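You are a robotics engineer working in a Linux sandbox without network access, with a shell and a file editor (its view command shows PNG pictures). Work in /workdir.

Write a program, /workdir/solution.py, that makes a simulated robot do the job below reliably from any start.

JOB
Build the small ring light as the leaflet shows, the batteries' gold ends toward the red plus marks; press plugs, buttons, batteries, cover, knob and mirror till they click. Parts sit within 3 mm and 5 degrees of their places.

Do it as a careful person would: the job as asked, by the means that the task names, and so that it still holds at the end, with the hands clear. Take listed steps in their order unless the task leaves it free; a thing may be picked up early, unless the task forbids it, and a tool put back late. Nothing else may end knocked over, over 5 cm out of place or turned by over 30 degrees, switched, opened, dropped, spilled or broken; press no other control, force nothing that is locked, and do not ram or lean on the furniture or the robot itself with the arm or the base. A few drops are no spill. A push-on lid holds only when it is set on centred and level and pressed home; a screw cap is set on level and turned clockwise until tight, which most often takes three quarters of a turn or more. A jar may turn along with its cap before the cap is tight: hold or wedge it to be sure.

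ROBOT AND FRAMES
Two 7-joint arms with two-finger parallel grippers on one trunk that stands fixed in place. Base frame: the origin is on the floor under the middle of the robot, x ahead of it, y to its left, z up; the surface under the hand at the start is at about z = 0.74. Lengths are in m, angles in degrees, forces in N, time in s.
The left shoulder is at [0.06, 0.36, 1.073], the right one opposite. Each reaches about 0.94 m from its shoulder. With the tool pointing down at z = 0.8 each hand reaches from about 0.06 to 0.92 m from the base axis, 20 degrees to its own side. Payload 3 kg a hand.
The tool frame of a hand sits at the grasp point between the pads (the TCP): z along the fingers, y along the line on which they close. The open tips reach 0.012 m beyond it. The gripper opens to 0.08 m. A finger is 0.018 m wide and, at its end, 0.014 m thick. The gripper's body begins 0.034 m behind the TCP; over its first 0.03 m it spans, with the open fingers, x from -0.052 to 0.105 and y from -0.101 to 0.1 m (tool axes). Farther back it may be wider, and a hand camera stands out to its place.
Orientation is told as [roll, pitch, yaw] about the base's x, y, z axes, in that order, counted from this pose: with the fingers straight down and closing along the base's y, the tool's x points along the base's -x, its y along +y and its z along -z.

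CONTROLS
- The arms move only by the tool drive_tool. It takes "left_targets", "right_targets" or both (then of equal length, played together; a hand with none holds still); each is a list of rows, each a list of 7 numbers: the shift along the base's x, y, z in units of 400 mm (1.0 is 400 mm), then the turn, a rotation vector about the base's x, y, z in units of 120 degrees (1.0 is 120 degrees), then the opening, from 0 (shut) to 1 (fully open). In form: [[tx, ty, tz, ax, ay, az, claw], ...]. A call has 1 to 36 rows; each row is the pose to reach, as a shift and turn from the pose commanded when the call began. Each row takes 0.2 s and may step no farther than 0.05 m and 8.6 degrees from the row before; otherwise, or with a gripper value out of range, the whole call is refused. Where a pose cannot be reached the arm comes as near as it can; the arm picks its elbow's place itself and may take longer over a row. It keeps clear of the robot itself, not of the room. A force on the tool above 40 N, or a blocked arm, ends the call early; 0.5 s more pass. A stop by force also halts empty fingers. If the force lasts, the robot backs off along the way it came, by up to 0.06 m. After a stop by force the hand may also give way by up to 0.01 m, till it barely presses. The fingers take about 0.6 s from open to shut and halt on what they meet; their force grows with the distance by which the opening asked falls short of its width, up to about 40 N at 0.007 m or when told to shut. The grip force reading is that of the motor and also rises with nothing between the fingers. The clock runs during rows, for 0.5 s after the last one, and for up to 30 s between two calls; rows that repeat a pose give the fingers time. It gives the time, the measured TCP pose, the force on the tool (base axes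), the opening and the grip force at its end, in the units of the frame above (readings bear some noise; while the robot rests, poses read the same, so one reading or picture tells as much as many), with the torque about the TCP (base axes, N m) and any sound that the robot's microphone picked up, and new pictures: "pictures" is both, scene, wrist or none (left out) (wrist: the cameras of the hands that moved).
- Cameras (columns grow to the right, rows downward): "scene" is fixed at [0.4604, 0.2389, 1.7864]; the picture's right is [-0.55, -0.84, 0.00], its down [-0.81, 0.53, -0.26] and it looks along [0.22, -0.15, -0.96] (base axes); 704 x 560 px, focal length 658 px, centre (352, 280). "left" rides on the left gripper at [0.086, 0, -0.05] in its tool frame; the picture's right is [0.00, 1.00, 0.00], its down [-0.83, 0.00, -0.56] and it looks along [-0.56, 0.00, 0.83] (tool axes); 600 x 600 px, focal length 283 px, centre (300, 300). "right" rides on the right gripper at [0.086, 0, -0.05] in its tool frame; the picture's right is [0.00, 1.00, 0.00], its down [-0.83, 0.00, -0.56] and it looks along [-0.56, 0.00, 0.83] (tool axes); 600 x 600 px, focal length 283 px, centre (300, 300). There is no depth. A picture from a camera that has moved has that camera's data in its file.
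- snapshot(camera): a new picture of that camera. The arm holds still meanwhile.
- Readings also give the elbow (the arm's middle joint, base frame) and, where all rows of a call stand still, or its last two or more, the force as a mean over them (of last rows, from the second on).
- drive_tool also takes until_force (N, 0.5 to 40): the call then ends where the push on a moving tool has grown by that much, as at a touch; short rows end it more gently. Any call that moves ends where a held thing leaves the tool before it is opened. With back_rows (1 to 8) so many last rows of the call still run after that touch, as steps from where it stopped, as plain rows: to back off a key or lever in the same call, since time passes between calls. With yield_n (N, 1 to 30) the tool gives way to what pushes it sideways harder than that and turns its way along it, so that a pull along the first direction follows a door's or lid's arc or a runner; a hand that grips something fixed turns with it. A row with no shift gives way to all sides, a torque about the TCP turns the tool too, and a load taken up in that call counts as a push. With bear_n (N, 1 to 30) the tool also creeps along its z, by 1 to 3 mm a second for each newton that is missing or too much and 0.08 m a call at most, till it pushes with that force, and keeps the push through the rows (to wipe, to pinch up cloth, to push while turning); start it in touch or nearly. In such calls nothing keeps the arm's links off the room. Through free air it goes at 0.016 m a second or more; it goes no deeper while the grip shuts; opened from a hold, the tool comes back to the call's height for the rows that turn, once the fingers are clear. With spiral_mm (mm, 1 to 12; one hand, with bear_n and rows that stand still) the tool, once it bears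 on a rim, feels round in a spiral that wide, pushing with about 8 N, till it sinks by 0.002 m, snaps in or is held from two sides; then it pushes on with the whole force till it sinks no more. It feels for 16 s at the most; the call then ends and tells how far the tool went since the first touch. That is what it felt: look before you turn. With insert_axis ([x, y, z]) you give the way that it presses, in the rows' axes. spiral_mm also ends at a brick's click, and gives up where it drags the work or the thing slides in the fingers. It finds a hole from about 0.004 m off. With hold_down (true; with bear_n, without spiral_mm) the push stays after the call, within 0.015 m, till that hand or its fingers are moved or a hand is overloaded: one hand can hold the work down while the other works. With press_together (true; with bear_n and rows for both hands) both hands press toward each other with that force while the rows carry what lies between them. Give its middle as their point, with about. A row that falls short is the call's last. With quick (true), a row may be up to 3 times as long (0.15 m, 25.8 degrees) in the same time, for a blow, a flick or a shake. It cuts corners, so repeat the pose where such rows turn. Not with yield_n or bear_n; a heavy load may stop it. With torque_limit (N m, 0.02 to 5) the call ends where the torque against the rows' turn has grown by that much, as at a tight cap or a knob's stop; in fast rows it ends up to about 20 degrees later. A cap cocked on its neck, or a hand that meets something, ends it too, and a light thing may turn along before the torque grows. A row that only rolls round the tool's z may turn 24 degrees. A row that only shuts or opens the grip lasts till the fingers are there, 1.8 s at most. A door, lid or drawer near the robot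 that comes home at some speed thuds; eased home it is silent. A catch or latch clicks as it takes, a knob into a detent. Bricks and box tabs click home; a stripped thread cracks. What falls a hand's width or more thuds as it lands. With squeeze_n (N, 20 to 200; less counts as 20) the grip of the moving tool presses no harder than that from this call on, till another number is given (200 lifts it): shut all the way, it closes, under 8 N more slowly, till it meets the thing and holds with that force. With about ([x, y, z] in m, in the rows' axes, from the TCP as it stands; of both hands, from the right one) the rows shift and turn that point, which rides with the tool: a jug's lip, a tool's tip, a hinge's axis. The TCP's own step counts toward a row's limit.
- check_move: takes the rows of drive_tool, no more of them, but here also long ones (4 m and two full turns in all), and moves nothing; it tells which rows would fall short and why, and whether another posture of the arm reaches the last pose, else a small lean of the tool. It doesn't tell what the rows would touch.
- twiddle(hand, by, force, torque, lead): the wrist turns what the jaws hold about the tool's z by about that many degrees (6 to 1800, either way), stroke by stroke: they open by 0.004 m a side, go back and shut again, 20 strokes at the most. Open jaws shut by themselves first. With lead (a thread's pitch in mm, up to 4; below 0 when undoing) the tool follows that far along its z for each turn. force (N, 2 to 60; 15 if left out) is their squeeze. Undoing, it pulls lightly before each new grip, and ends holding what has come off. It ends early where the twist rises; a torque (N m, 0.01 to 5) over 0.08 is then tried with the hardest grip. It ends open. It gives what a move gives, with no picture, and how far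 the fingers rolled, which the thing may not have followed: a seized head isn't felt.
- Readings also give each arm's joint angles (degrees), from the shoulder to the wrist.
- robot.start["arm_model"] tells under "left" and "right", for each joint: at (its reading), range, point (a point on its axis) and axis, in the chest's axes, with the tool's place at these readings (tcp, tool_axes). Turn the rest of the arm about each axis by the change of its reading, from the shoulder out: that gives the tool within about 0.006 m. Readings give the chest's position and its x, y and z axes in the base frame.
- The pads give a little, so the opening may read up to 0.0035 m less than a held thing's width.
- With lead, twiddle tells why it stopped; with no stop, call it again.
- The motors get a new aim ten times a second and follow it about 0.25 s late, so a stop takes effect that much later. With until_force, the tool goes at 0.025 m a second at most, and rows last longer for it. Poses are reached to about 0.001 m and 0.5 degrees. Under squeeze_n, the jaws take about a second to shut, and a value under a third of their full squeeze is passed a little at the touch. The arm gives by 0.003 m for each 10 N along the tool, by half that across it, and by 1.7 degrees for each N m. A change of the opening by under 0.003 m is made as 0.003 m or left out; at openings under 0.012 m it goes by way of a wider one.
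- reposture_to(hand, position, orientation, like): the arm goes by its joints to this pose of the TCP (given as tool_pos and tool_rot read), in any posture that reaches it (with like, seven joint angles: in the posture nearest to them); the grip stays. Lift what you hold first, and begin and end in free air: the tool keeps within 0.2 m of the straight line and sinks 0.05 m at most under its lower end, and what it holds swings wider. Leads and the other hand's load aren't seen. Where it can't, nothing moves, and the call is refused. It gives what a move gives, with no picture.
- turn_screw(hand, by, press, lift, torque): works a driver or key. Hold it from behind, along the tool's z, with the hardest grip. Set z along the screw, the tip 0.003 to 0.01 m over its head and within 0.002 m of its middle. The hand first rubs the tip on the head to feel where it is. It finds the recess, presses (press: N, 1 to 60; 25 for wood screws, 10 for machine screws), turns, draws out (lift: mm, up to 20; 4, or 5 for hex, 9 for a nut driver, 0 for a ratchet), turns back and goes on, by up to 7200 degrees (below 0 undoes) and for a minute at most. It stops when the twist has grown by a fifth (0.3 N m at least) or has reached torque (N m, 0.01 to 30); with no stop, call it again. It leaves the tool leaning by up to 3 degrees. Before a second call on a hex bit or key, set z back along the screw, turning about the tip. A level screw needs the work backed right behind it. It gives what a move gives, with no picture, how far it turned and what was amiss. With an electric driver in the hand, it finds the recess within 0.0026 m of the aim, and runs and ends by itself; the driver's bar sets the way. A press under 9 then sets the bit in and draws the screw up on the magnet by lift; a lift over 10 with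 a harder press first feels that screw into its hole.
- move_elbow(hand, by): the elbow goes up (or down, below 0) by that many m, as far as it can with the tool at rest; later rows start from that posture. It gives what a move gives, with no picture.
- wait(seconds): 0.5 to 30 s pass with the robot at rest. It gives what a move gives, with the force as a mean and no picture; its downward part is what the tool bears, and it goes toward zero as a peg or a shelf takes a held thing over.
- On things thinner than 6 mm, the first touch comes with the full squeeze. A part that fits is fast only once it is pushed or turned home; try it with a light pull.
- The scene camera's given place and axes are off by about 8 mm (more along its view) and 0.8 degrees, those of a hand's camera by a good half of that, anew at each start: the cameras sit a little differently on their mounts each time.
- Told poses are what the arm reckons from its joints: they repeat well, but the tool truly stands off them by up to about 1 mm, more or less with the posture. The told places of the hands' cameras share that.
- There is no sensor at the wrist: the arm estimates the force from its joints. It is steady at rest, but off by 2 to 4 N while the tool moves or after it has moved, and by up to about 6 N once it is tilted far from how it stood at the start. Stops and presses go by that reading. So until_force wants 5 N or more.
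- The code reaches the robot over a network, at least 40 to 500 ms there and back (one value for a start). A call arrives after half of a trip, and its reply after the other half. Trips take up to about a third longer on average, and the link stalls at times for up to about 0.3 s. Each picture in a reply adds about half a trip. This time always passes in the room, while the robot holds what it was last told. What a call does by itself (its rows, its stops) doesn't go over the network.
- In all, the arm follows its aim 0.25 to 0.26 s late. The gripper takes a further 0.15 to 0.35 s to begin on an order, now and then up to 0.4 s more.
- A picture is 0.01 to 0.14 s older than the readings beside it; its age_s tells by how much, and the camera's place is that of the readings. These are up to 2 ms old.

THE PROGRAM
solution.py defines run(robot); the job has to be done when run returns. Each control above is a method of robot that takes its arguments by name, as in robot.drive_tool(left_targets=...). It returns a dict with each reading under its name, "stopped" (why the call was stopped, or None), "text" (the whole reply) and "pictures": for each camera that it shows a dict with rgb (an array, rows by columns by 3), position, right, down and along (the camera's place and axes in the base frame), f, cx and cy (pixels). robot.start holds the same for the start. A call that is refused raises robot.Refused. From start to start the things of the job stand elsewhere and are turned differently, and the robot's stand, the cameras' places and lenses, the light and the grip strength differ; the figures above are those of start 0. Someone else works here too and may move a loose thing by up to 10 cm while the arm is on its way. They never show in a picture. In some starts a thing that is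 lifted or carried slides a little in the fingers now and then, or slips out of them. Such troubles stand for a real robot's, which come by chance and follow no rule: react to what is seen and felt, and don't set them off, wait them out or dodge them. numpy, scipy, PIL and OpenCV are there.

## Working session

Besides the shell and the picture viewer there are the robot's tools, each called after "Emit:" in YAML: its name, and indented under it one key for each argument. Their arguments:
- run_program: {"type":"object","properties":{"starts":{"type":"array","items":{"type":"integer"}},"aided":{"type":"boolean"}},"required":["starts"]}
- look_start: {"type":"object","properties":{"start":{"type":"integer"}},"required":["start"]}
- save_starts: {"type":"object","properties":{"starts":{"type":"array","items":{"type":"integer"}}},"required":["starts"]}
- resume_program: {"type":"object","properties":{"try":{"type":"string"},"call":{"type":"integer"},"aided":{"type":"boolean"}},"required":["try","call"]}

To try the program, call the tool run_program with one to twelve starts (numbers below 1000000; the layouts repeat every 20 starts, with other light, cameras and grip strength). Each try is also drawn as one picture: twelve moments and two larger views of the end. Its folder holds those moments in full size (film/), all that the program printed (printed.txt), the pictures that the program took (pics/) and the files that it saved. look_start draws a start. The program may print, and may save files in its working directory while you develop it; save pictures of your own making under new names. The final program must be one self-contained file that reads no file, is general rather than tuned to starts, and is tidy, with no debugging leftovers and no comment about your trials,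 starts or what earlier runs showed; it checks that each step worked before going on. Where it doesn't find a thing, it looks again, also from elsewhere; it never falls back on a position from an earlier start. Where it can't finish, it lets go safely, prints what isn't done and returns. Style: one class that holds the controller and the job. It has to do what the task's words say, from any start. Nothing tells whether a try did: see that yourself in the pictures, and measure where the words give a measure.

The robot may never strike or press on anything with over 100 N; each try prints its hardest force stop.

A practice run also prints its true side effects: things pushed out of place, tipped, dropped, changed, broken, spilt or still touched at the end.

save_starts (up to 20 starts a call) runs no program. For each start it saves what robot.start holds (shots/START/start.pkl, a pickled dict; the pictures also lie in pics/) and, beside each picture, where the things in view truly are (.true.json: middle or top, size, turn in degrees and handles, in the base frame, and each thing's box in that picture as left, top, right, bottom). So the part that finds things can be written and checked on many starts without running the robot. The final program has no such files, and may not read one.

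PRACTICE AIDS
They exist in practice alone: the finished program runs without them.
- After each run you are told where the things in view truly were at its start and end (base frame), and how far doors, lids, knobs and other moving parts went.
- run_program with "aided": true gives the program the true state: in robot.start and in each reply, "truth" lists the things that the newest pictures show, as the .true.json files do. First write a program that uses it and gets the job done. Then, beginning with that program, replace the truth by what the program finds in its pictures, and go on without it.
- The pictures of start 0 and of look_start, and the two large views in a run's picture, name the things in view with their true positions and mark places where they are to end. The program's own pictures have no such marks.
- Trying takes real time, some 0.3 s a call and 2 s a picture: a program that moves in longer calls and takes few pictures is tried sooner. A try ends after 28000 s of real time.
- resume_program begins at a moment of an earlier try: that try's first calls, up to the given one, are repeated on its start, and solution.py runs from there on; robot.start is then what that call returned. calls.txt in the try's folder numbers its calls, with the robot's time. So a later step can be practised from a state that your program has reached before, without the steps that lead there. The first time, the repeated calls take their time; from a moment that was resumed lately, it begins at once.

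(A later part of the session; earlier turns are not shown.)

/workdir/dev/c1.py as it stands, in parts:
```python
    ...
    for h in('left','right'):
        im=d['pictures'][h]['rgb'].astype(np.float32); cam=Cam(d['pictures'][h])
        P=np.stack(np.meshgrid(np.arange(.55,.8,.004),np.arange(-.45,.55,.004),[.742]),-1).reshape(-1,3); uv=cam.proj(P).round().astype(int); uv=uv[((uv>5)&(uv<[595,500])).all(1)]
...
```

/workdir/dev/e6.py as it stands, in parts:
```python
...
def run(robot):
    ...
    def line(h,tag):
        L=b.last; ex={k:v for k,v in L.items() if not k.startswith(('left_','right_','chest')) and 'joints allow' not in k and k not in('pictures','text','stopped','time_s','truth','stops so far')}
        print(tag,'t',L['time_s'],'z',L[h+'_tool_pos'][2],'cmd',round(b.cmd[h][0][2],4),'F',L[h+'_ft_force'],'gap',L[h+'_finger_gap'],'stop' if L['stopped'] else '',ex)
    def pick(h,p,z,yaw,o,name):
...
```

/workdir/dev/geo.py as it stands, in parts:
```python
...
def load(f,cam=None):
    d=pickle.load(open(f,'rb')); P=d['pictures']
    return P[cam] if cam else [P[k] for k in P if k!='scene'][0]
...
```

```bash
mkdir -p /workdir/src; cd /workdir/src; cat > p1_shapes.py <<'E'
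"""Builds the small ring light from the parts on the two trays.

Lengths are in mm and angles in degrees. Poses are 4 x 4 matrices in the base frame. Things are
described as lists of convex pieces, each with a colour; they are found by matching these models
against the pictures of the hand cameras.
"""
from types import SimpleNamespace as Record

import cv2
import numpy as np
from scipy.spatial.transform import Rotation


def pose(x=0.0, y=0.0, z=0.0, yaw=0.0, pitch=0.0, roll=0.0):
    matrix = np.eye(4)
    matrix[:3, :3] = Rotation.from_euler("ZYX", [yaw, pitch, roll], degrees=True).as_matrix()
    matrix[:3, 3] = x, y, z
    return matrix


def moved(frame, points):
    return np.asarray(points, float) @ frame[:3, :3].T + frame[:3, 3]


def nudged(frame, step, axes):
    """The frame, shifted and turned in place by six numbers that count along the given axes."""
    result = frame.copy()
    result[:3, 3] += axes @ step[:3]
    result[:3, :3] = Rotation.from_rotvec(axes @ step[3:], degrees=True).as_matrix() @ frame[:3, :3]
    return result


def heading(frame):
    return np.degrees(np.arctan2(-frame[0, 1], frame[1, 1]))


def slant(frame):
    return np.degrees(np.arccos(np.clip(frame[2, 2], -1, 1)))


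def wrapped(angle, period=360.0):
    return (angle + period / 2) % period - period / 2


def polar(radius, angle):
    return np.stack([radius * np.cos(np.radians(angle)), radius * np.sin(np.radians(angle))], -1)


def prism(corners, low, high):
    return np.array([(x, y, z) for z in (low, high) for x, y in corners], float)


def box(x0, x1, y0, y1, low, high):
    return prism([(x0, y0), (x1, y0), (x1, y1), (x0, y1)], low, high)


def disc(radius, low, high, at=(0, 0), sides=36):
    return prism(polar(radius, np.arange(sides) * 360 / sides) + at, low, high)


def arc(inner, outer, half_angle, low, high, at=(0, 0)):
    cuts = np.linspace(-half_angle, half_angle, int(half_angle / 2.5) + 1)
    return [prism(np.r_[polar(inner, pair), polar(outer, pair[::-1])] + at, low, high)
            for pair in zip(cuts, cuts[1:])]


def coloured(colour, pieces):
    return [(colour, piece) for piece in pieces]


def housing_shape():
    """Origin on the table under the ring's middle; the handle points along -x."""
    sides, posts = (1, -1), (0, 120, 240)
    plate = [box(-175.6, -82.2, -36.5, 36.5, 1.3, 5), box(-100, -78, -30, 30, 1.3, 4.5)]
    marks = [box(x - a, x + a, -8 - b, -8 + b, 5, 5.7) for x in (-103, -121)
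             for a, b in ((4.4, 1.1), (1.1, 4.4))]
    ring = arc(50, 82, 180, 1.3, 5) + arc(50, 51.8, 180, 1.3, 11.4) + arc(80.2, 82, 180, 1.3, 11.4)
    spokes = [moved(pose(yaw=a), box(0, 50.5, -4.7, 4.7, 1.3, 7.2)) for a in posts]
    hub = [disc(14, 1.3, 10.8), disc(3.5, 1.3, 19.3, sides=12)]
    walls = [wall * (1, side, 1) for side in sides for wall in (
        box(-133, -91, 26.5, 29.3, 1.3, 25.2), box(-133, -130, 12.5, 29.3, 1.3, 25.2),
        box(-94, -91, 12.5, 29.3, 1.3, 25.2))]
    pins = [np.r_[disc(4, 15, 24.9, polar(66, a), 16), disc(2.7, 15, 26.6, polar(66, a), 16)]
            for a in posts]
    return (coloured("black", plate) + coloured("red", marks) + coloured("black", ring + spokes + hub)
            + [("steel", disc(7.9, 9.3, 9.4, (-156, 0))), (None, disc(3.3, 9.4, 17.5, (-156, 0), 12))]
            + coloured("black", walls) + coloured("gold", pins))


def part_shapes():
    """Origins lie under the middle of each part; curved parts bulge along +x."""
    centre = (-66, 0)
    lamps = [moved(pose(-66, yaw=side * angle), box(r - 1.9, r + 1.9, -2, 2, 3, 3.9))
             for r in (60, 72) for side in (1, -1) for angle in range(11, 44, 8)]
    rod = lambda y0, y1: disc(7.2, y0, y1, (0, 7.2))[:, [0, 2, 1]]
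    slab = lambda inset, low, high: np.concatenate(
        [disc(2.8, low, high, (i * (20.9 - inset), j * (29.3 - inset)), 12)
         for i in (1, -1) for j in (1, -1)])
    return {
        "board": coloured("green", arc(53.2, 78.4, 55.4, 0, 3, centre)) + coloured("yellow", lamps)
        + [("black", box(-6, 6, -8, 8, 3, 10))],
        "plug": [("gold", disc(8.3, 0, 1.2)), ("red", disc(8.4, 1.2, 9)), ("hole", disc(4.3, 8.9, 9))],
        "diffuser": coloured("shade", arc(53.6, 55, 55.3, 0, 12, centre) + arc(77.4, 78.8, 55.3, 0, 12, centre))
        + coloured("white", arc(53.6, 78.8, 55.3, 11.2, 12.7, centre)),
        "button": [("tan", np.r_[disc(11, 0, 8.7), disc(10, 8.7, 9.7)])],
        "battery": [("gold", rod(-24.3, -9.3)), ("blue", rod(-9.3, 24.3))],
        "mirror": [("tan", np.r_[disc(25, 0, 8.9, sides=60), disc(24.4, 8.9, 9.6, sides=60)]),
                   ("glass", disc(23, 9.2, 9.3, sides=60))],
        "knob": [("pink", np.r_[disc(10.5, 0, 12.7), disc(9.9, 12.7, 13.7)])],
        "cover": [("grey", np.r_[slab(0, 0, 8.5), slab(0.6, 8.5, 9.5)])],
    }


def pad_shape(gap):
    """The two dark finger pads, in the tool frame."""
    g = gap / 2
    pad = np.r_[box(-9.56, 9.56, g, g + 8.97, -4.67, 9.69), box(-6.54, 6.54, g, g + 8.97, 9.69, 12)]
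    return [(colour, piece * (1, side, 1)) for side in (1, -1)
            for colour, piece in (("pad", pad), (None, box(-9, 9, g - 2.5, g + 0.5, -6, 10)))]


def hand_shape(gap):
    """What the hand may hide in its own camera's picture, in the tool frame."""
    g = gap / 2
    finger = (box(-10, 10, g - 0.5, g + 15, -9.5, 12),
              np.r_[box(-10, 10, g + 5, g + 16, -9, -8), box(-11.5, 11.5, g + 12, g + 26, -30, -25)],
              box(-12, 12, g + 5, g + 28, -42, -26))
    return coloured(None, [piece * (1, side, 1) for side in (1, -1) for piece in finger]
                    + [box(-24, 24, -100, 100, -60, -34)])
E
cat > p2_see.py <<'E'


SHAPES = dict(part_shapes(), housing=housing_shape())

# For each colour, the mix of red, green and blue that drops when one steps off it.
CONTRAST = {"black": (-1, -1, -1), "pad": (-1, -1, -1), "hole": (-1, -1, -1), "steel": (1, 1, 1),
            "white": (1, 1, 1), "green": (-1, 1, 0), "yellow": (1, 0, 0), "red": (1, -1, 0),
            "pink": (1, -1, 0), "tan": (1, -1, 0), "glass": (-1, 1, 0), "gold": (1, 0, -1),
            "blue": (-1, 0, 1), "grey": (0, 0, 0), "shade": (0, 0, 0)}

LENS = np.eye(4)
LENS[:3] = [[0, -0.8274, -0.5616, 86], [1, 0, 0, 0], [0, -0.5616, 0.8274, -50]]
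GAMMA = 2.2


class RingLightBuilder:

    # ---------------------------------------------------------------- pictures

    def make_view(self, hand, reply):
        picture = reply["pictures"][hand]
        u, _, v = np.linalg.svd(np.transpose([picture["right"], picture["down"], picture["along"]]))
        tool = np.eye(4)
        tool[:3, :3] = u @ v @ LENS[:3, :3].T
        tool[:3, 3] = np.multiply(reply[hand + "_tool_pos"], 1000)
        rgb = np.asarray(picture["rgb"], np.float32)
        return Record(hand=hand, tool=tool, gap=reply[hand + "_finger_gap"] * 1000, f=picture["f"],
                      centre=np.array([picture["cx"], picture["cy"]]) - 0.5,
                      rgb=cv2.GaussianBlur(rgb, (0, 0), 0.6),
                      light=cv2.GaussianBlur((rgb / 255) ** GAMMA, (0, 0), 0.6))

    def project(self, view, points):
        """Pixels and depths of points."""
        camera = view.tool @ self.mount[view.hand]
        local = (points - camera[:3, 3]) @ camera[:3, :3]
        depth = local[..., 2]
        return local[..., :2] / np.maximum(depth, 1)[..., None] * view.f + view.centre, depth

    def outline(self, view, shape, frame, hiders):
        """Points on the visible colour borders of a shape, with their pixels, normals and colours."""
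        corners = np.concatenate([piece for _, piece in shape])
        pixels, depth = self.project(view, moved(frame, corners))
        size = np.array(view.rgb.shape[1::-1])
        low, high = np.clip(pixels.min(0) - 8, 0, size), np.clip(pixels.max(0) + 8, 0, size)
        labels = np.zeros(((high - low) * 3 + 4).astype(int)[::-1], np.uint8)
        colours = sorted({colour for colour, _ in shape if colour})
        borders = [np.zeros((0, 3), int)]

        def paint(pieces, uv, distance, own):
            first = 0
            for colour, piece in pieces:
                span, first = slice(first, first + len(piece)), first + len(piece)
                if distance[span].min() > 5:
                    hull = cv2.convexHull(uv[span].astype(np.float32), returnPoints=False)[:, 0] + span.start
                    label = colours.index(colour) + 1 if own and colour else 255
                    cv2.fillConvexPoly(labels, np.round((uv[hull] - low) * 48).astype(np.int32), label, 8, 4)
                    if label < 255:
                        borders.append(np.c_[hull, np.roll(hull, -1), np.full(len(hull), label)])

        paint(shape, pixels, depth, True)
        for pieces, place in hiders:
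            paint(pieces, *self.project(view, moved(place, np.concatenate([p for _, p in pieces]))), False)
        a, b, label = np.concatenate(borders).T
        length = np.linalg.norm(pixels[b] - pixels[a], axis=1)
        ends = np.r_[0, np.cumsum(length)]
        along = np.arange(1, ends[-1], 2.0)
        i = np.searchsorted(ends, along) - 1
        a, b, label, share = a[i], b[i], label[i], (along - ends[i]) / length[i]
        tangent = (pixels[b] - pixels[a]) / length[i, None]
        spot, normal = pixels[a] + (pixels[b] - pixels[a]) * share[:, None], tangent[:, ::-1] * (1, -1)

        def beside(offset):
            cell = np.round((spot + normal * offset - low) * 3).astype(int)
            cell = np.clip(cell, 0, np.array(labels.shape[::-1]) - 1)
            return labels[cell[:, 1], cell[:, 0]]

        outside = beside(0.6)
        keep = (((spot > 6) & (spot < size - 7)).all(1) & (beside(-0.6) == label) & (beside(-1.8) == label)
                & (outside != label) & (outside != 255) & (beside(2.5) == outside) & (beside(4) != 255))
        share = (share * depth[a] / (share * depth[a] + (1 - share) * depth[b]))[:, None]
        points = corners[a] * (1 - share) + corners[b] * share
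        return points[keep], spot[keep], normal[keep], np.array(colours)[label[keep] - 1]

    def match(self, view, shape, frame, hiders, reach):
        """Looks across the shape's outline for the picture's edges, up to reach pixels away."""
        points, spot, normal, colours = self.outline(view, shape, frame, hiders)
        if len(points) == 0:
            return Record(view=view, points=points, pixels=spot, normal=normal, expected=0)
        steps = np.arange(-reach - 2, reach + 2.01, 0.25)
        grid = (spot[:, None] + normal[:, None] * steps[:, None]).astype(np.float32)
        mix = np.array([CONTRAST[colour] for colour in colours], np.float32)
        mix /= np.maximum(np.linalg.norm(mix, axis=1, keepdims=True), 1)

        def drop(image, gain):
            profile = cv2.remap(image, grid[..., 0], grid[..., 1], cv2.INTER_CUBIC,
                                borderMode=cv2.BORDER_REPLICATE) * gain
            change = profile[:, :-6] - profile[:, 6:]
            return np.where(mix.any(1)[:, None], np.einsum("nsc,nc->ns", change, mix),
                            np.linalg.norm(change, axis=2))

        strength = drop(view.rgb, self.balance[view.hand])
        sharp = drop(view.light, self.balance[view.hand] ** GAMMA)
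        steps, rows = steps[3:-3], np.arange(len(points))
        best = np.argmax(strength * np.exp(-0.22 * (steps / reach) ** 2) * (abs(steps) <= reach), 1)
        strong = strength[rows, best] > 4
        for _ in range(4):
            best = np.clip(best + np.argmax([sharp[rows, best + k] for k in (-1, 0, 1)], 0) - 1, 1, len(steps) - 2)
        before, peak, after = (sharp[rows, best + k] for k in (-1, 0, 1))
        found = strong & (peak >= before) & (peak >= after)
        offset = steps[best] + 0.125 * (before - after) / np.minimum(before - 2 * peak + after, -1e-9)
        return Record(view=view, points=points[found], pixels=(spot + normal * offset[:, None])[found],
                      normal=normal[found], expected=len(points))

    def misfit(self, match, frame):
        return ((self.project(match.view, moved(frame, match.points))[0] - match.pixels) * match.normal).sum(1)

    @staticmethod
    def solve(errors, guess, spread, scale):
        """Robust least squares for numbers that are expected to lie within their spread of zero."""
        for _ in range(3):
            error = errors(guess)
            slope = np.stack([(errors(guess + step) - error) * 100 for step in np.eye(len(guess)) / 100], 1)
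            weighted = slope.T / (1 + (error / scale) ** 2) / (12 * scale ** 2)
            guess = guess - np.linalg.solve(weighted @ slope + np.diag(spread ** -2),
                                            weighted @ error + guess * spread ** -2)
        return guess

    def fit(self, views, kind, frame, spread, hiders=(), reaches=(6, 3, 2, 1.5), axes=np.eye(3)):
        """Refines a thing's pose; support is the share of its outline that the pictures confirm."""
        step, spread = np.zeros(6), np.maximum(spread, 1e-3)
        for reach in reaches:
            matches = [self.match(view, SHAPES[kind], nudged(frame, step, axes),
                                  [*hiders, (hand_shape(view.gap), view.tool)], reach) for view in views]
            errors = lambda x: np.concatenate([self.misfit(m, nudged(frame, x, axes)) for m in matches])
            step = self.solve(errors, step, spread, reach / 3)
        expected = sum(m.expected for m in matches)
        return Record(kind=kind, pose=nudged(frame, step, axes), step=step, seen=expected,
                      support=np.sum(abs(errors(step)) < 0.9) / max(expected, 20))
E
cd ../dev; cat > t0.py <<'E'
import pickle,sys,time
exec(open('/workdir/src/p1_shapes.py').read()+open('/workdir/src/p2_see.py').read())
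np.set_printoptions(precision=2,suppress=True,linewidth=200)
def V(b,run,n):
    d=pickle.load(open(f'/workdir/runs/{run}/{n}.pkl','rb')); h=[k for k in d['pictures'] if k!='scene'][0]; return b.make_view(h,d)
def draw(b,view,kind,frame,hiders=(),size=450):
    sh=SHAPES[kind] if isinstance(kind,str) else kind
    _,q,_,_=b.outline(view,sh,frame,[*hiders]+([(hand_shape(view.gap),view.tool)] if isinstance(kind,str) else []))
    if not len(q): return np.zeros((size,size,3),np.uint8)
    lo=q.min(0)-8; hi=q.max(0)+8; k=size/max(hi-lo); M=np.array([[k,0,-lo[0]*k],[0,k,-lo[1]*k]])
    im=cv2.warpAffine((255*(view.rgb[...,::-1]/255.)**.7).astype(np.uint8),M,(size,size),flags=cv2.INTER_CUBIC)
    for u in (q-lo)*k: cv2.circle(im,(int(u[0]*16),int(u[1]*16)),14,(255,0,255),-1,16,4)
    return im[::-1,::-1].copy()
def sheet(ims,k=4,name='v'):
    ims=list(ims)
    while len(ims)%k: ims.append(ims[0]*0)
    cv2.imwrite(f'/workdir/tmp/{name}.png',np.vstack([np.hstack(ims[i:i+k]) for i in range(0,len(ims),k)]))
def calib(b,h,views,H,reaches,zs=1.0):
    x=np.zeros(12); sp=np.array([20,20,zs,10,10,10,2,2,2,1e-3,1e-3,5.])[[3,4,5,6,7,8,0,1,2,9,10,11]]; m0=b.mount[h].copy()
    for reach in reaches:
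        b.mount[h]=nudged(m0,x[:6],np.eye(3)); F=nudged(H,x[6:],np.eye(3))
        M=[b.match(v,SHAPES['housing'],F,[(hand_shape(v.gap),v.tool)],reach) for v in views]
        P=[b.match(v,pad_shape(v.gap),v.tool,[],reach) for v in views] if reach<7 else []
        def err(x):
            b.mount[h]=nudged(m0,x[:6],np.eye(3)); F=nudged(H,x[6:],np.eye(3))
            return np.concatenate([b.misfit(m,F) for m in M]+[b.misfit(m,m.view.tool) for m in P])
        x=b.solve(err,x,sp,reach/3)
    e=err(x); n=sum(len(m.points) for m in M); print(h,x,'med',np.median(e[:n]).round(3),np.median(abs(e[:n])).round(3),'pads',np.median(e[n:]).round(3),np.median(abs(e[n:])).round(3),n,len(e)-n)
    return nudged(H,x[6:],np.eye(3))
E
cat > t1.py <<'E'
exec(open('t0.py').read())
for g in (1.0,1.6,2.2):
    GAMMA=g; print('gamma',g)
    b=RingLightBuilder(); b.mount={h:LENS.copy() for h in('left','right')}; b.balance={'left':np.exp([-.1,0,.1]),'right':np.exp([-.075,0,.11])}
    t=time.time()
    H=calib(b,'left',[V(b,'004_start11',n) for n in 'La0 La2 La4 Lb0 Lb2 Lb4 Lc2 Ld2'.split()],pose(571.2,-10,740,11.17),(20,14,9,6,4,3,2,1.5,1.5),5)
    H=calib(b,'right',[V(b,'004_start11',n) for n in 'Ra0 Ra1 Ra2 Ra3 Ra4 Re0'.split()],pose(571.2,-10,740,11.17),(20,14,9,6,4,3,2,1.5,1.5),5)
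    print(time.time()-t)
E
OMP_NUM_THREADS=1 python3 t1.py
```

```text
gamma 1.0
left [-2.17  0.11  9.41 -0.37  0.1   0.08 -0.09  0.14  0.04 -0.    0.    0.07] med 0.131 0.33 pads 0.004 0.237 10298 1165
right [-1.91 -0.95  0.65  0.3  -0.2   0.57 -0.22  0.3   0.18  0.   -0.   -0.08] med 0.112 0.352 pads 0.136 0.259 6226 802
7.141284942626953
gamma 1.6
left [-2.22  0.12  9.41 -0.38  0.12  0.09 -0.09  0.17  0.08 -0.    0.    0.08] med 0.085 0.268 pads -0.037 0.257 10096 1164
right [-2.07 -1.11  0.64  0.29 -0.15  0.5  -0.24  0.41  0.4   0.   -0.   -0.  ] med 0.085 0.285 pads 0.155 0.243 5950 800
7.236704111099243
gamma 2.2
left [-2.25  0.12  9.42 -0.38  0.13  0.1  -0.09  0.18  0.1  -0.    0.    0.09] med 0.051 0.249 pads -0.068 0.263 9978 1156
right [-2.18 -1.15  0.64  0.28 -0.12  0.47 -0.26  0.48  0.5   0.   -0.    0.03] med 0.032 0.229 pads 0.138 0.24 5852 795
6.937035322189331
```

```bash
cd /workdir/dev; cat > t2.py <<'E'
exec(open('t0.py').read())
import os
b=RingLightBuilder(); b.mount={h:LENS.copy() for h in('left','right')}; b.balance={'left':np.exp([-.1,0,.1]),'right':np.exp([-.075,0,.11])}
if os.path.exists('../tmp/m11.pkl'): b.mount=pickle.load(open('../tmp/m11.pkl','rb'))
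else:
    H=calib(b,'left',[V(b,'004_start11',n) for n in 'La0 La2 La4 Lb0 Lb2 Lb4 Lc2 Ld2'.split()],pose(571.2,-10,740,11.17),(20,14,9,6,4,3,2,1.5,1.5),5)
    H=calib(b,'right',[V(b,'004_start11',n) for n in 'Ra0 Ra1 Ra2 Ra3 Ra4 Re0'.split()],pose(571.2,-10,740,11.17),(20,14,9,6,4,3,2,1.5,1.5),5)
    pickle.dump(b.mount,open('../tmp/m11.pkl','wb'))
H=pose(571.1,-9.8,740,11.25)
def S(r,a,z): return H@pose(*polar(r,a),z,a)
def A(x,y,z,a): return pose(x,y,z,a)@pose(66)
L=[('board0',A(458.2,302.9,752,-3.85),S(66,60,5),16.5,0),('board1',A(515.9,299.1,752,-3.9),S(66,180,5),16.5,0),('board2',A(573.5,295.2,752,-3.9),S(66,-60,5),16.5,0),
('plug0',pose(517.2,168.7,744),S(66,0,7.8),15.5,0),('plug1',pose(569.2,165.2,744),S(66,120,7.8),15.5,0),('plug2',pose(620.6,161.7,744),S(66,-120,7.8),15.5,0),
('diff0',A(467.5,-339.3,744,-2.77),S(66,60,7.8),18.5,-90),('diff1',A(525.4,-342.1,744,-2.77),S(66,180,7.8),18.5,-90),('diff2',A(583.3,-344.9,744,-2.77),S(66,-60,7.8),18.5,90),
('button0',pose(536.3,-212.2,744),S(66,0,21.4),15.3,0),('button1',pose(591.3,-214.9,744),S(66,120,21.4),15.3,0),('button2',pose(646.5,-217.7,744),S(66,-120,21.4),15.3,0),
('batt0',pose(432.9,253.4,747.6,-3.84),H@pose(-103,0,9.7),17,-90),('batt1',pose(438.6,338,747.6,-3.84),H@pose(-121,0,9.7),17,-90),
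('mirror',pose(460.9,-256.6,744),S(0,0,11.6),15,0),('knob',pose(446.3,173.5,744),H@pose(-156,0,10),17,0),('cover',pose(453.2,-371.6,744,-2.83),H@pose(-112,0,22.6),15.2,0)]
KN={'diff':'diffuser','batt':'battery'}
if __name__=='__main__':
  placed=[]; ims=[[],[],[],[]]
  for i,(n,P,Q,g,ga) in enumerate(L):
    run='007_start11' if i<7 else '008_start11'; k=n.rstrip('012'); k=KN.get(k,k); ys=3 if k in('board','diffuser','battery','cover') else 0
    v=V(b,run,n+'_0'); r=b.fit([v],k,P,np.array([5,5,3,0,0,ys])); r0=b.fit([v],k,P,np.array([5,5,0,0,0,ys])); ims[0].append(draw(b,v,k,r.pose,size=300))
    print(n,'pick',r.step[[0,1,2,5]],r0.step[[0,1]],round(r.support,2),r.seen,end=' | ')
    v=V(b,run,n+'_1'); F=v.tool@pose(0,0,g,0,180)@pose(yaw=-ga); r=b.fit([v],k,F,np.array([3,1,3,1,3,ys]),axes=(v.tool@pose(pitch=180))[:3,:3]); ims[1].append(draw(b,v,k,r.pose,size=300))
    print('held',r.step,round(r.support,2),r.seen,end=' | ')
    h=b.fit([v],'housing',H,np.array([5,5,2,.3,.3,3]),placed+[(SHAPES[k],r.pose)]); ims[2].append(draw(b,v,'housing',h.pose,placed+[(SHAPES[k],r.pose)],size=300))
    print('H',h.step,round(h.support,2),h.seen,end=' | ')
    v=V(b,run,n+('p' if n=='batt1' else '')+'_3'); r=b.fit([v],k,Q,np.array([3,3,3,0,0,ys])); ims[3].append(draw(b,v,k,r.pose,size=300))
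    print('seat',r.step[[0,1,2,5]],round(r.support,2),r.seen)
    placed.append((SHAPES[k],Q))
  sel=[0,3,6,9,13,14,15,16]
  sheet([ims[j][i] for j in range(4) for i in sel],8)
E
OMP_NUM_THREADS=1 python3 t2.py
```

```text
left [-2.25  0.12  9.42 -0.38  0.13  0.1  -0.09  0.18  0.1  -0.    0.    0.09] med 0.051 0.249 pads -0.068 0.263 9978 1156
right [-2.18 -1.15  0.64  0.28 -0.12  0.47 -0.26  0.48  0.5   0.   -0.    0.03] med 0.032 0.229 pads 0.138 0.24 5852 795
board0 pick [-0.27 -0.04 -0.37 -0.12] [-0.58  0.02] 0.84 828 | held [ 0.26 -0.04 -0.52  0.36 -0.89  0.24] 0.48 815 | H [-0.22 -0.02 -0.02 -0.09  0.06  0.13] 0.52 1603 | seat [ 0.73  0.38 -0.36 -0.19] 0.59 785
board1 pick [-0.1  -0.55 -0.37 -0.06] [-0.41 -0.5 ] 0.82 828 | held [ 0.6  -0.06 -0.75  0.61  0.05  0.45] 0.72 807 | H [-0.26  0.28 -0.01 -0.1  -0.    0.11] 0.68 1565 | seat [-1.   -0.02 -0.54 -0.27] 0.62 778
board2 pick [ 0.17 -0.51 -0.07 -0.08] [ 0.11 -0.5 ] 0.8 825 | held [ 0.07  0.15 -0.54  0.01  0.12 -0.93] 0.75 809 | H [-0.22 -0.07 -0.16 -0.12 -0.01  0.05] 0.67 1597 | seat [ 0.74 -0.43 -0.4  -0.13] 0.75 783
plug0 pick [-0.27 -0.03 -1.05 -0.  ] [-1.26 -0.01] 1.0 73 | held [-1.3  -0.02  0.19  0.04  1.38 -0.  ] 0.82 101 | H [ 0.05 -0.13 -0.08 -0.06  0.08 -0.08] 0.69 1604 | seat [-0.46 -0.46 -0.35 -0.  ] 0.51 75
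plug1 pick [-0.23 -0.29 -1.35  0.  ] [-1.5  -0.33] 0.97 74 | held [-1.08 -0.02 -0.   -0.04  0.9  -0.  ] 0.81 100 | H [-0.56  0.04 -0.08 -0.05  0.04 -0.39] 0.84 954 | seat [-0.59 -0.34 -0.89 -0.  ] 0.59 75
plug2 pick [ 0.61 -0.28 -1.47 -0.  ] [-0.81 -0.32] 0.94 72 | held [-1.44 -0.05  0.   -0.01  1.76 -0.  ] 0.88 101 | H [-0.72 -0.55 -0.08  0.02  0.02 -0.19] 0.61 895 | seat [-0.24 -0.69 -0.67  0.  ] 0.47 75
diff0 pick [-0.25 -0.03 -1.43  0.24] [-0.33  0.11] 0.84 407 | held [-0.01  1.02 -0.58  1.45 -0.27  0.82] 0.82 405 | H [-0.45 -0.53  0.52 -0.01 -0.16  0.29] 0.76 1126 | seat [-0.3   0.49 -1.    0.48] 0.7 412
diff1 pick [-0.45 -0.22 -1.55  0.27] [-0.56 -0.08] 0.85 405 | held [-0.42  0.35  0.43 -0.59  0.67 -0.75] 0.73 410 | H [-0.24 -0.19  0.51 -0.11 -0.13 -0.11] 0.48 1300 | seat [-1.17  0.27 -1.19 -0.14] 0.76 399
diff2 pick [-0.5  -0.41 -1.28 -0.5 ] [-0.57 -0.54] 0.94 414 | held [-0.35 -0.86 -1.16 -1.34  0.29 -0.53] 0.73 416 | H [-0.24  1.18 -1.01 -0.23 -0.03  0.26] 0.22 977 | seat [ 0.08 -0.77 -1.44 -0.93] 0.78 416
button0 pick [ 1.08 -0.09 -1.33 -0.  ] [-0.   -0.22] 0.71 77 | held [ 0.29 -0.05 -0.18  0.02 -0.22 -0.  ] 1.0 59 | H [-0.51 -0.35  0.24 -0.24  0.05  0.06] 0.63 1120 | seat [ 0.25  0.47 -0.48 -0.  ] 0.92 88
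button1 pick [ 0.55 -0.09 -1.34 -0.  ] [-0.54 -0.22] 0.74 77 | held [ 0.55  0.07  0.27 -0.02 -0.09  0.  ] 1.0 59 | H [-0.02 -0.16  0.54 -0.02  0.09  0.25] 0.73 934 | seat [ 1.32  0.84 -0.82 -0.  ] 0.91 87
button2 pick [ 0.44  0.12 -1.16 -0.  ] [-0.49  0.01] 0.73 78 | held [ 0.37 -0.07  0.25  0.1   0.2  -0.  ] 1.0 59 | H [ 0.65  1.17 -0.   -0.15 -0.08 -0.28] 0.47 914 | seat [ 1.25  0.83 -1.04 -0.  ] 0.93 87
batt0 pick [-0.43 -0.68 -0.94  0.09] [-0.35  0.3 ] 0.9 145 | held [ 0.14  0.01  0.23  0.02  0.6  -0.08] 0.99 100 | H [ 0.99  0.47 -0.65  0.15  0.27 -0.17] 0.82 1029 | seat [ 0.56  0.1  -0.37  0.26] 0.52 149
batt1 pick [ 0.5  -0.45 -0.88  0.04] [0.5  0.24] 0.83 145 | held [-0.28 -0.01 -0.27 -0.    0.51  0.  ] 0.98 101 | H [ 0.76 -0.49 -0.95  0.09  0.3   0.24] 0.82 873 | seat [ 0.45  0.01 -0.18 -0.52] 0.55 134
mirror pick [ 0.91 -0.17 -0.02  0.  ] [ 0.89 -0.18] 0.85 300 | held [ 1.38 -0.03  0.38  0.11  0.11  0.  ] 0.88 307 | H [ 0.54 -0.23  0.19 -0.1  -0.01  0.09] 0.65 873 | seat [ 0.17 -0.16  0.82  0.  ] 0.94 319
knob pick [ 0.59 -0.03 -1.59  0.  ] [-0.87 -0.05] 0.94 87 | held [ 0.41  0.   -0.27 -0.02 -0.16 -0.  ] 1.0 67 | H [-1.8  -1.28  0.11  0.18  0.01 -0.19] 0.72 391 | seat [ 0.32  0.39 -1.   -0.  ] 0.9 91
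cover pick [ 1.46  0.04 -1.21  0.16] [ 0.82 -0.07] 0.95 224 | held [ 2.21 -0.04 -1.98 -0.2  -5.58  0.02] 0.71 234 | H [-0.9  -0.44  0.07 -0.04  0.22 -0.25] 0.84 348 | seat [ 1.07  0.7  -4.11  0.06] 0.79 247
```

View /workdir/tmp/v.png

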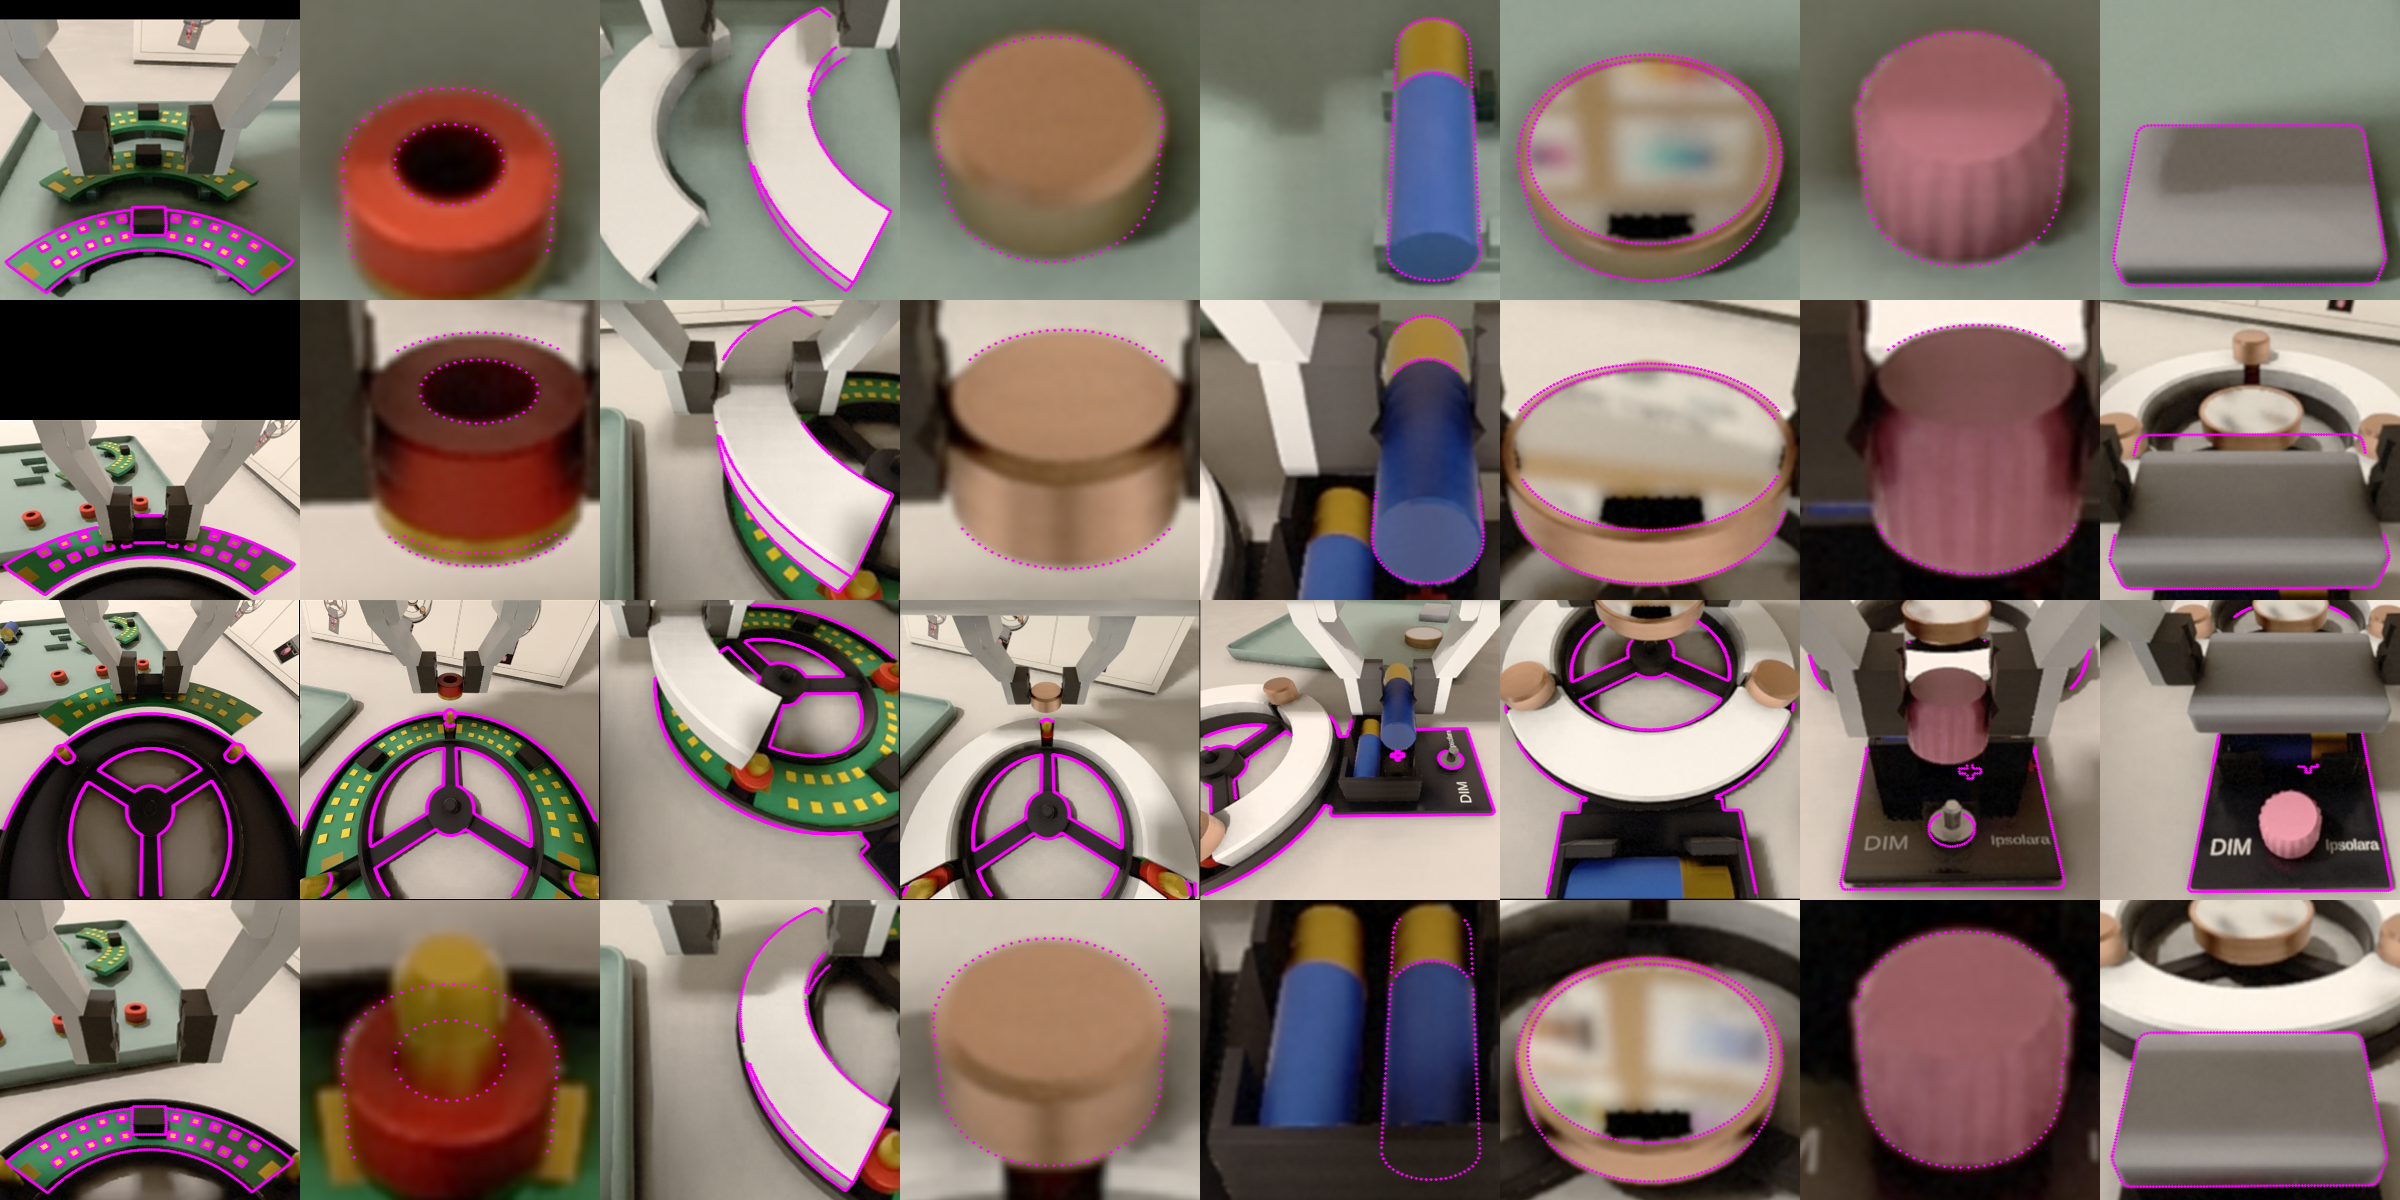

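```bash
cd /workdir/dev; cat > t3.py <<'E'
exec(open('t2.py').read().split("if __name__")[0])
def resid(v,kind,F,hid,size=700):
    m=b.match(v,SHAPES[kind],F,hid+[(hand_shape(v.gap),v.tool)],2); e=b.misfit(m,F); k=size/600
    im=cv2.resize((255*(v.rgb[...,::-1]/255.)**.55).astype(np.uint8),(size,size),interpolation=cv2.INTER_CUBIC)
    _,q,_,_=b.outline(v,SHAPES[kind],F,hid+[(hand_shape(v.gap),v.tool)])
    for u in q*k: cv2.circle(im,(int(u[0]),int(u[1])),1,(255,255,0),-1)
    for u,r in zip(m.pixels*k,e): cv2.circle(im,(int(u[0]),int(u[1])),2,tuple(int(q) for q in np.clip([-r*250,255-abs(r)*250,r*250],0,255)),-1)
    return im[::-1,::-1].copy()
if __name__=='__main__':
  placed=[]; ims=[]
  for i,(n,P,Q,g,ga) in enumerate(L):
    run='007_start11' if i<7 else '008_start11'; k=n.rstrip('012'); k=KN.get(k,k)
    if n in('board0','plug2','diff1','diff2','button2','knob'):
        v=V(b,run,n+'_1'); F=v.tool@pose(0,0,g,0,180)@pose(yaw=-ga); hid=placed+[(SHAPES[k],F)]
        h=b.fit([v],'housing',H,np.array([5,5,2,.3,.3,3]),hid); ims.append(resid(v,'housing',h.pose,hid))
    placed.append((SHAPES[k],Q))
  sheet(ims,3)
E
OMP_NUM_THREADS=1 python3 t3.py
```

```text
(no output)
```

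View /workdir/tmp/v.png

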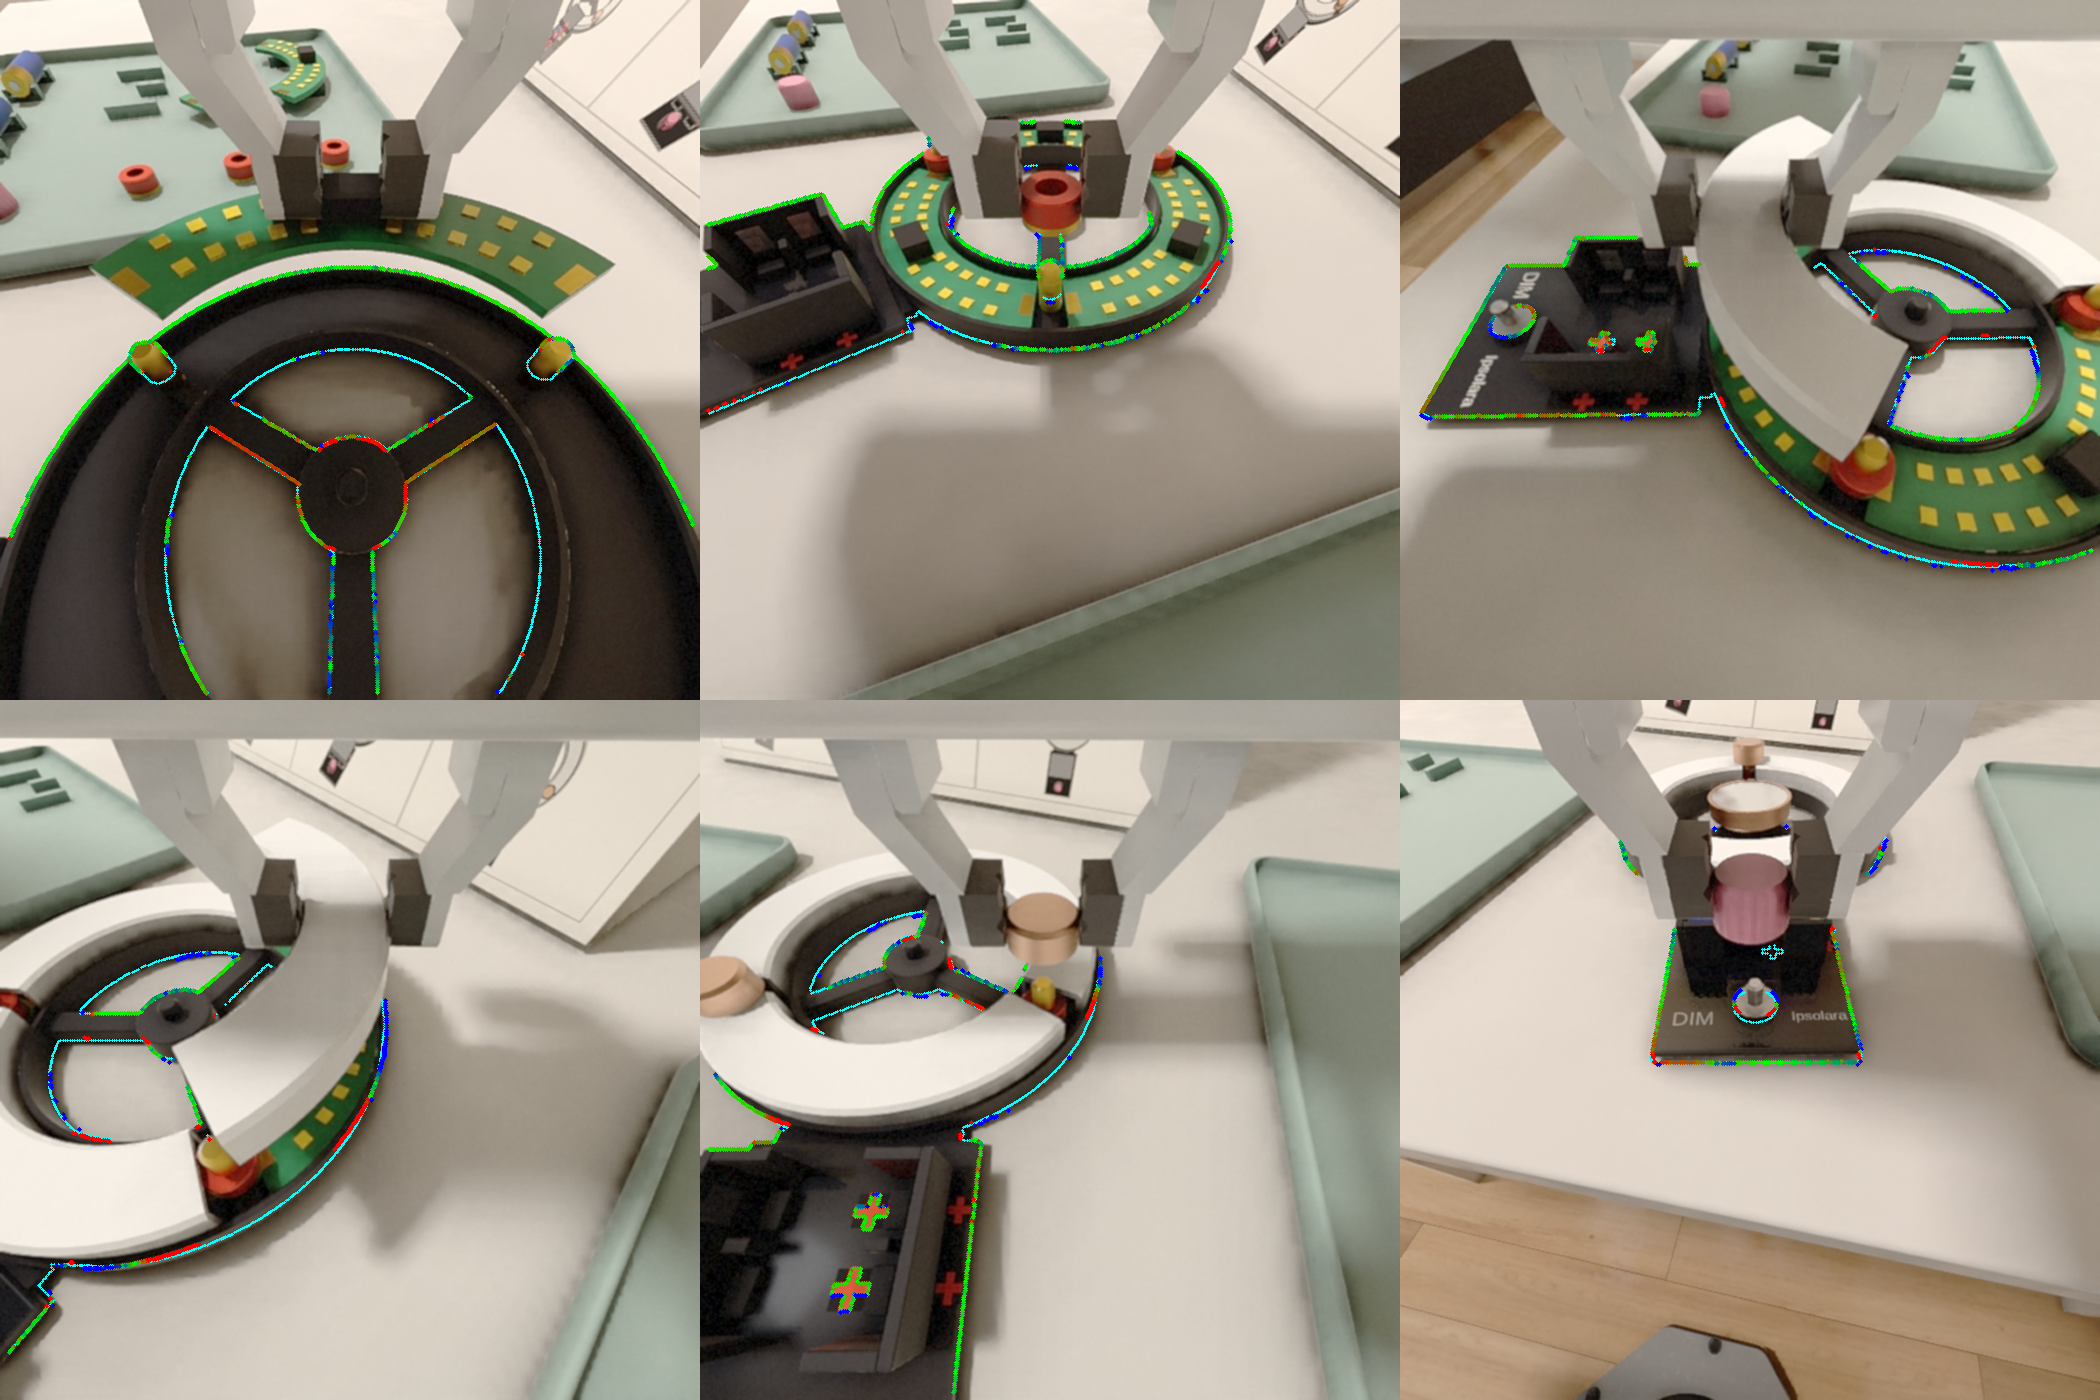

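```bash
cd /workdir/dev; cat > t4.py <<'E'
exec(open('t3.py').read().split("if __name__=='__main__':\n  placed")[0])
ims=[]
for run,n,pts in(('007_start11','board0_1',[(*polar(50,75),1.3),(*polar(50,-10),1.3),(*polar(30,120),1.3)]),('008_start11','diff1_1',[(*polar(82,200),1.3),(*polar(82,250),1.3),(*polar(50,80),1.3)]),('008_start11','button2_1',[(*polar(82,-130),1.3),(*polar(50,20),1.3),(*polar(66,-120),24)]),('008_start11','knob_1',[(-175,30,1.3),(-156,0,10),(-175,-30,1.3)])):
    v=V(b,run,n); _,q,_,_=b.outline(v,SHAPES['housing'],H,[])
    for p in pts:
        c=b.project(v,moved(H,[p]))[0][0]; k=9; lo=c-25; M=np.array([[k,0,-lo[0]*k],[0,k,-lo[1]*k]])
        im=cv2.warpAffine((255*(v.rgb[...,::-1]/255.)**.6).astype(np.uint8),M,(450,450),flags=cv2.INTER_CUBIC)
        for u in (q-lo)*k: cv2.circle(im,(int(u[0]),int(u[1])),1,(255,0,255),-1)
        ims.append(im[::-1,::-1])
sheet(ims,4)
E
OMP_NUM_THREADS=1 python3 t4.py
```

```text
(no output)
```

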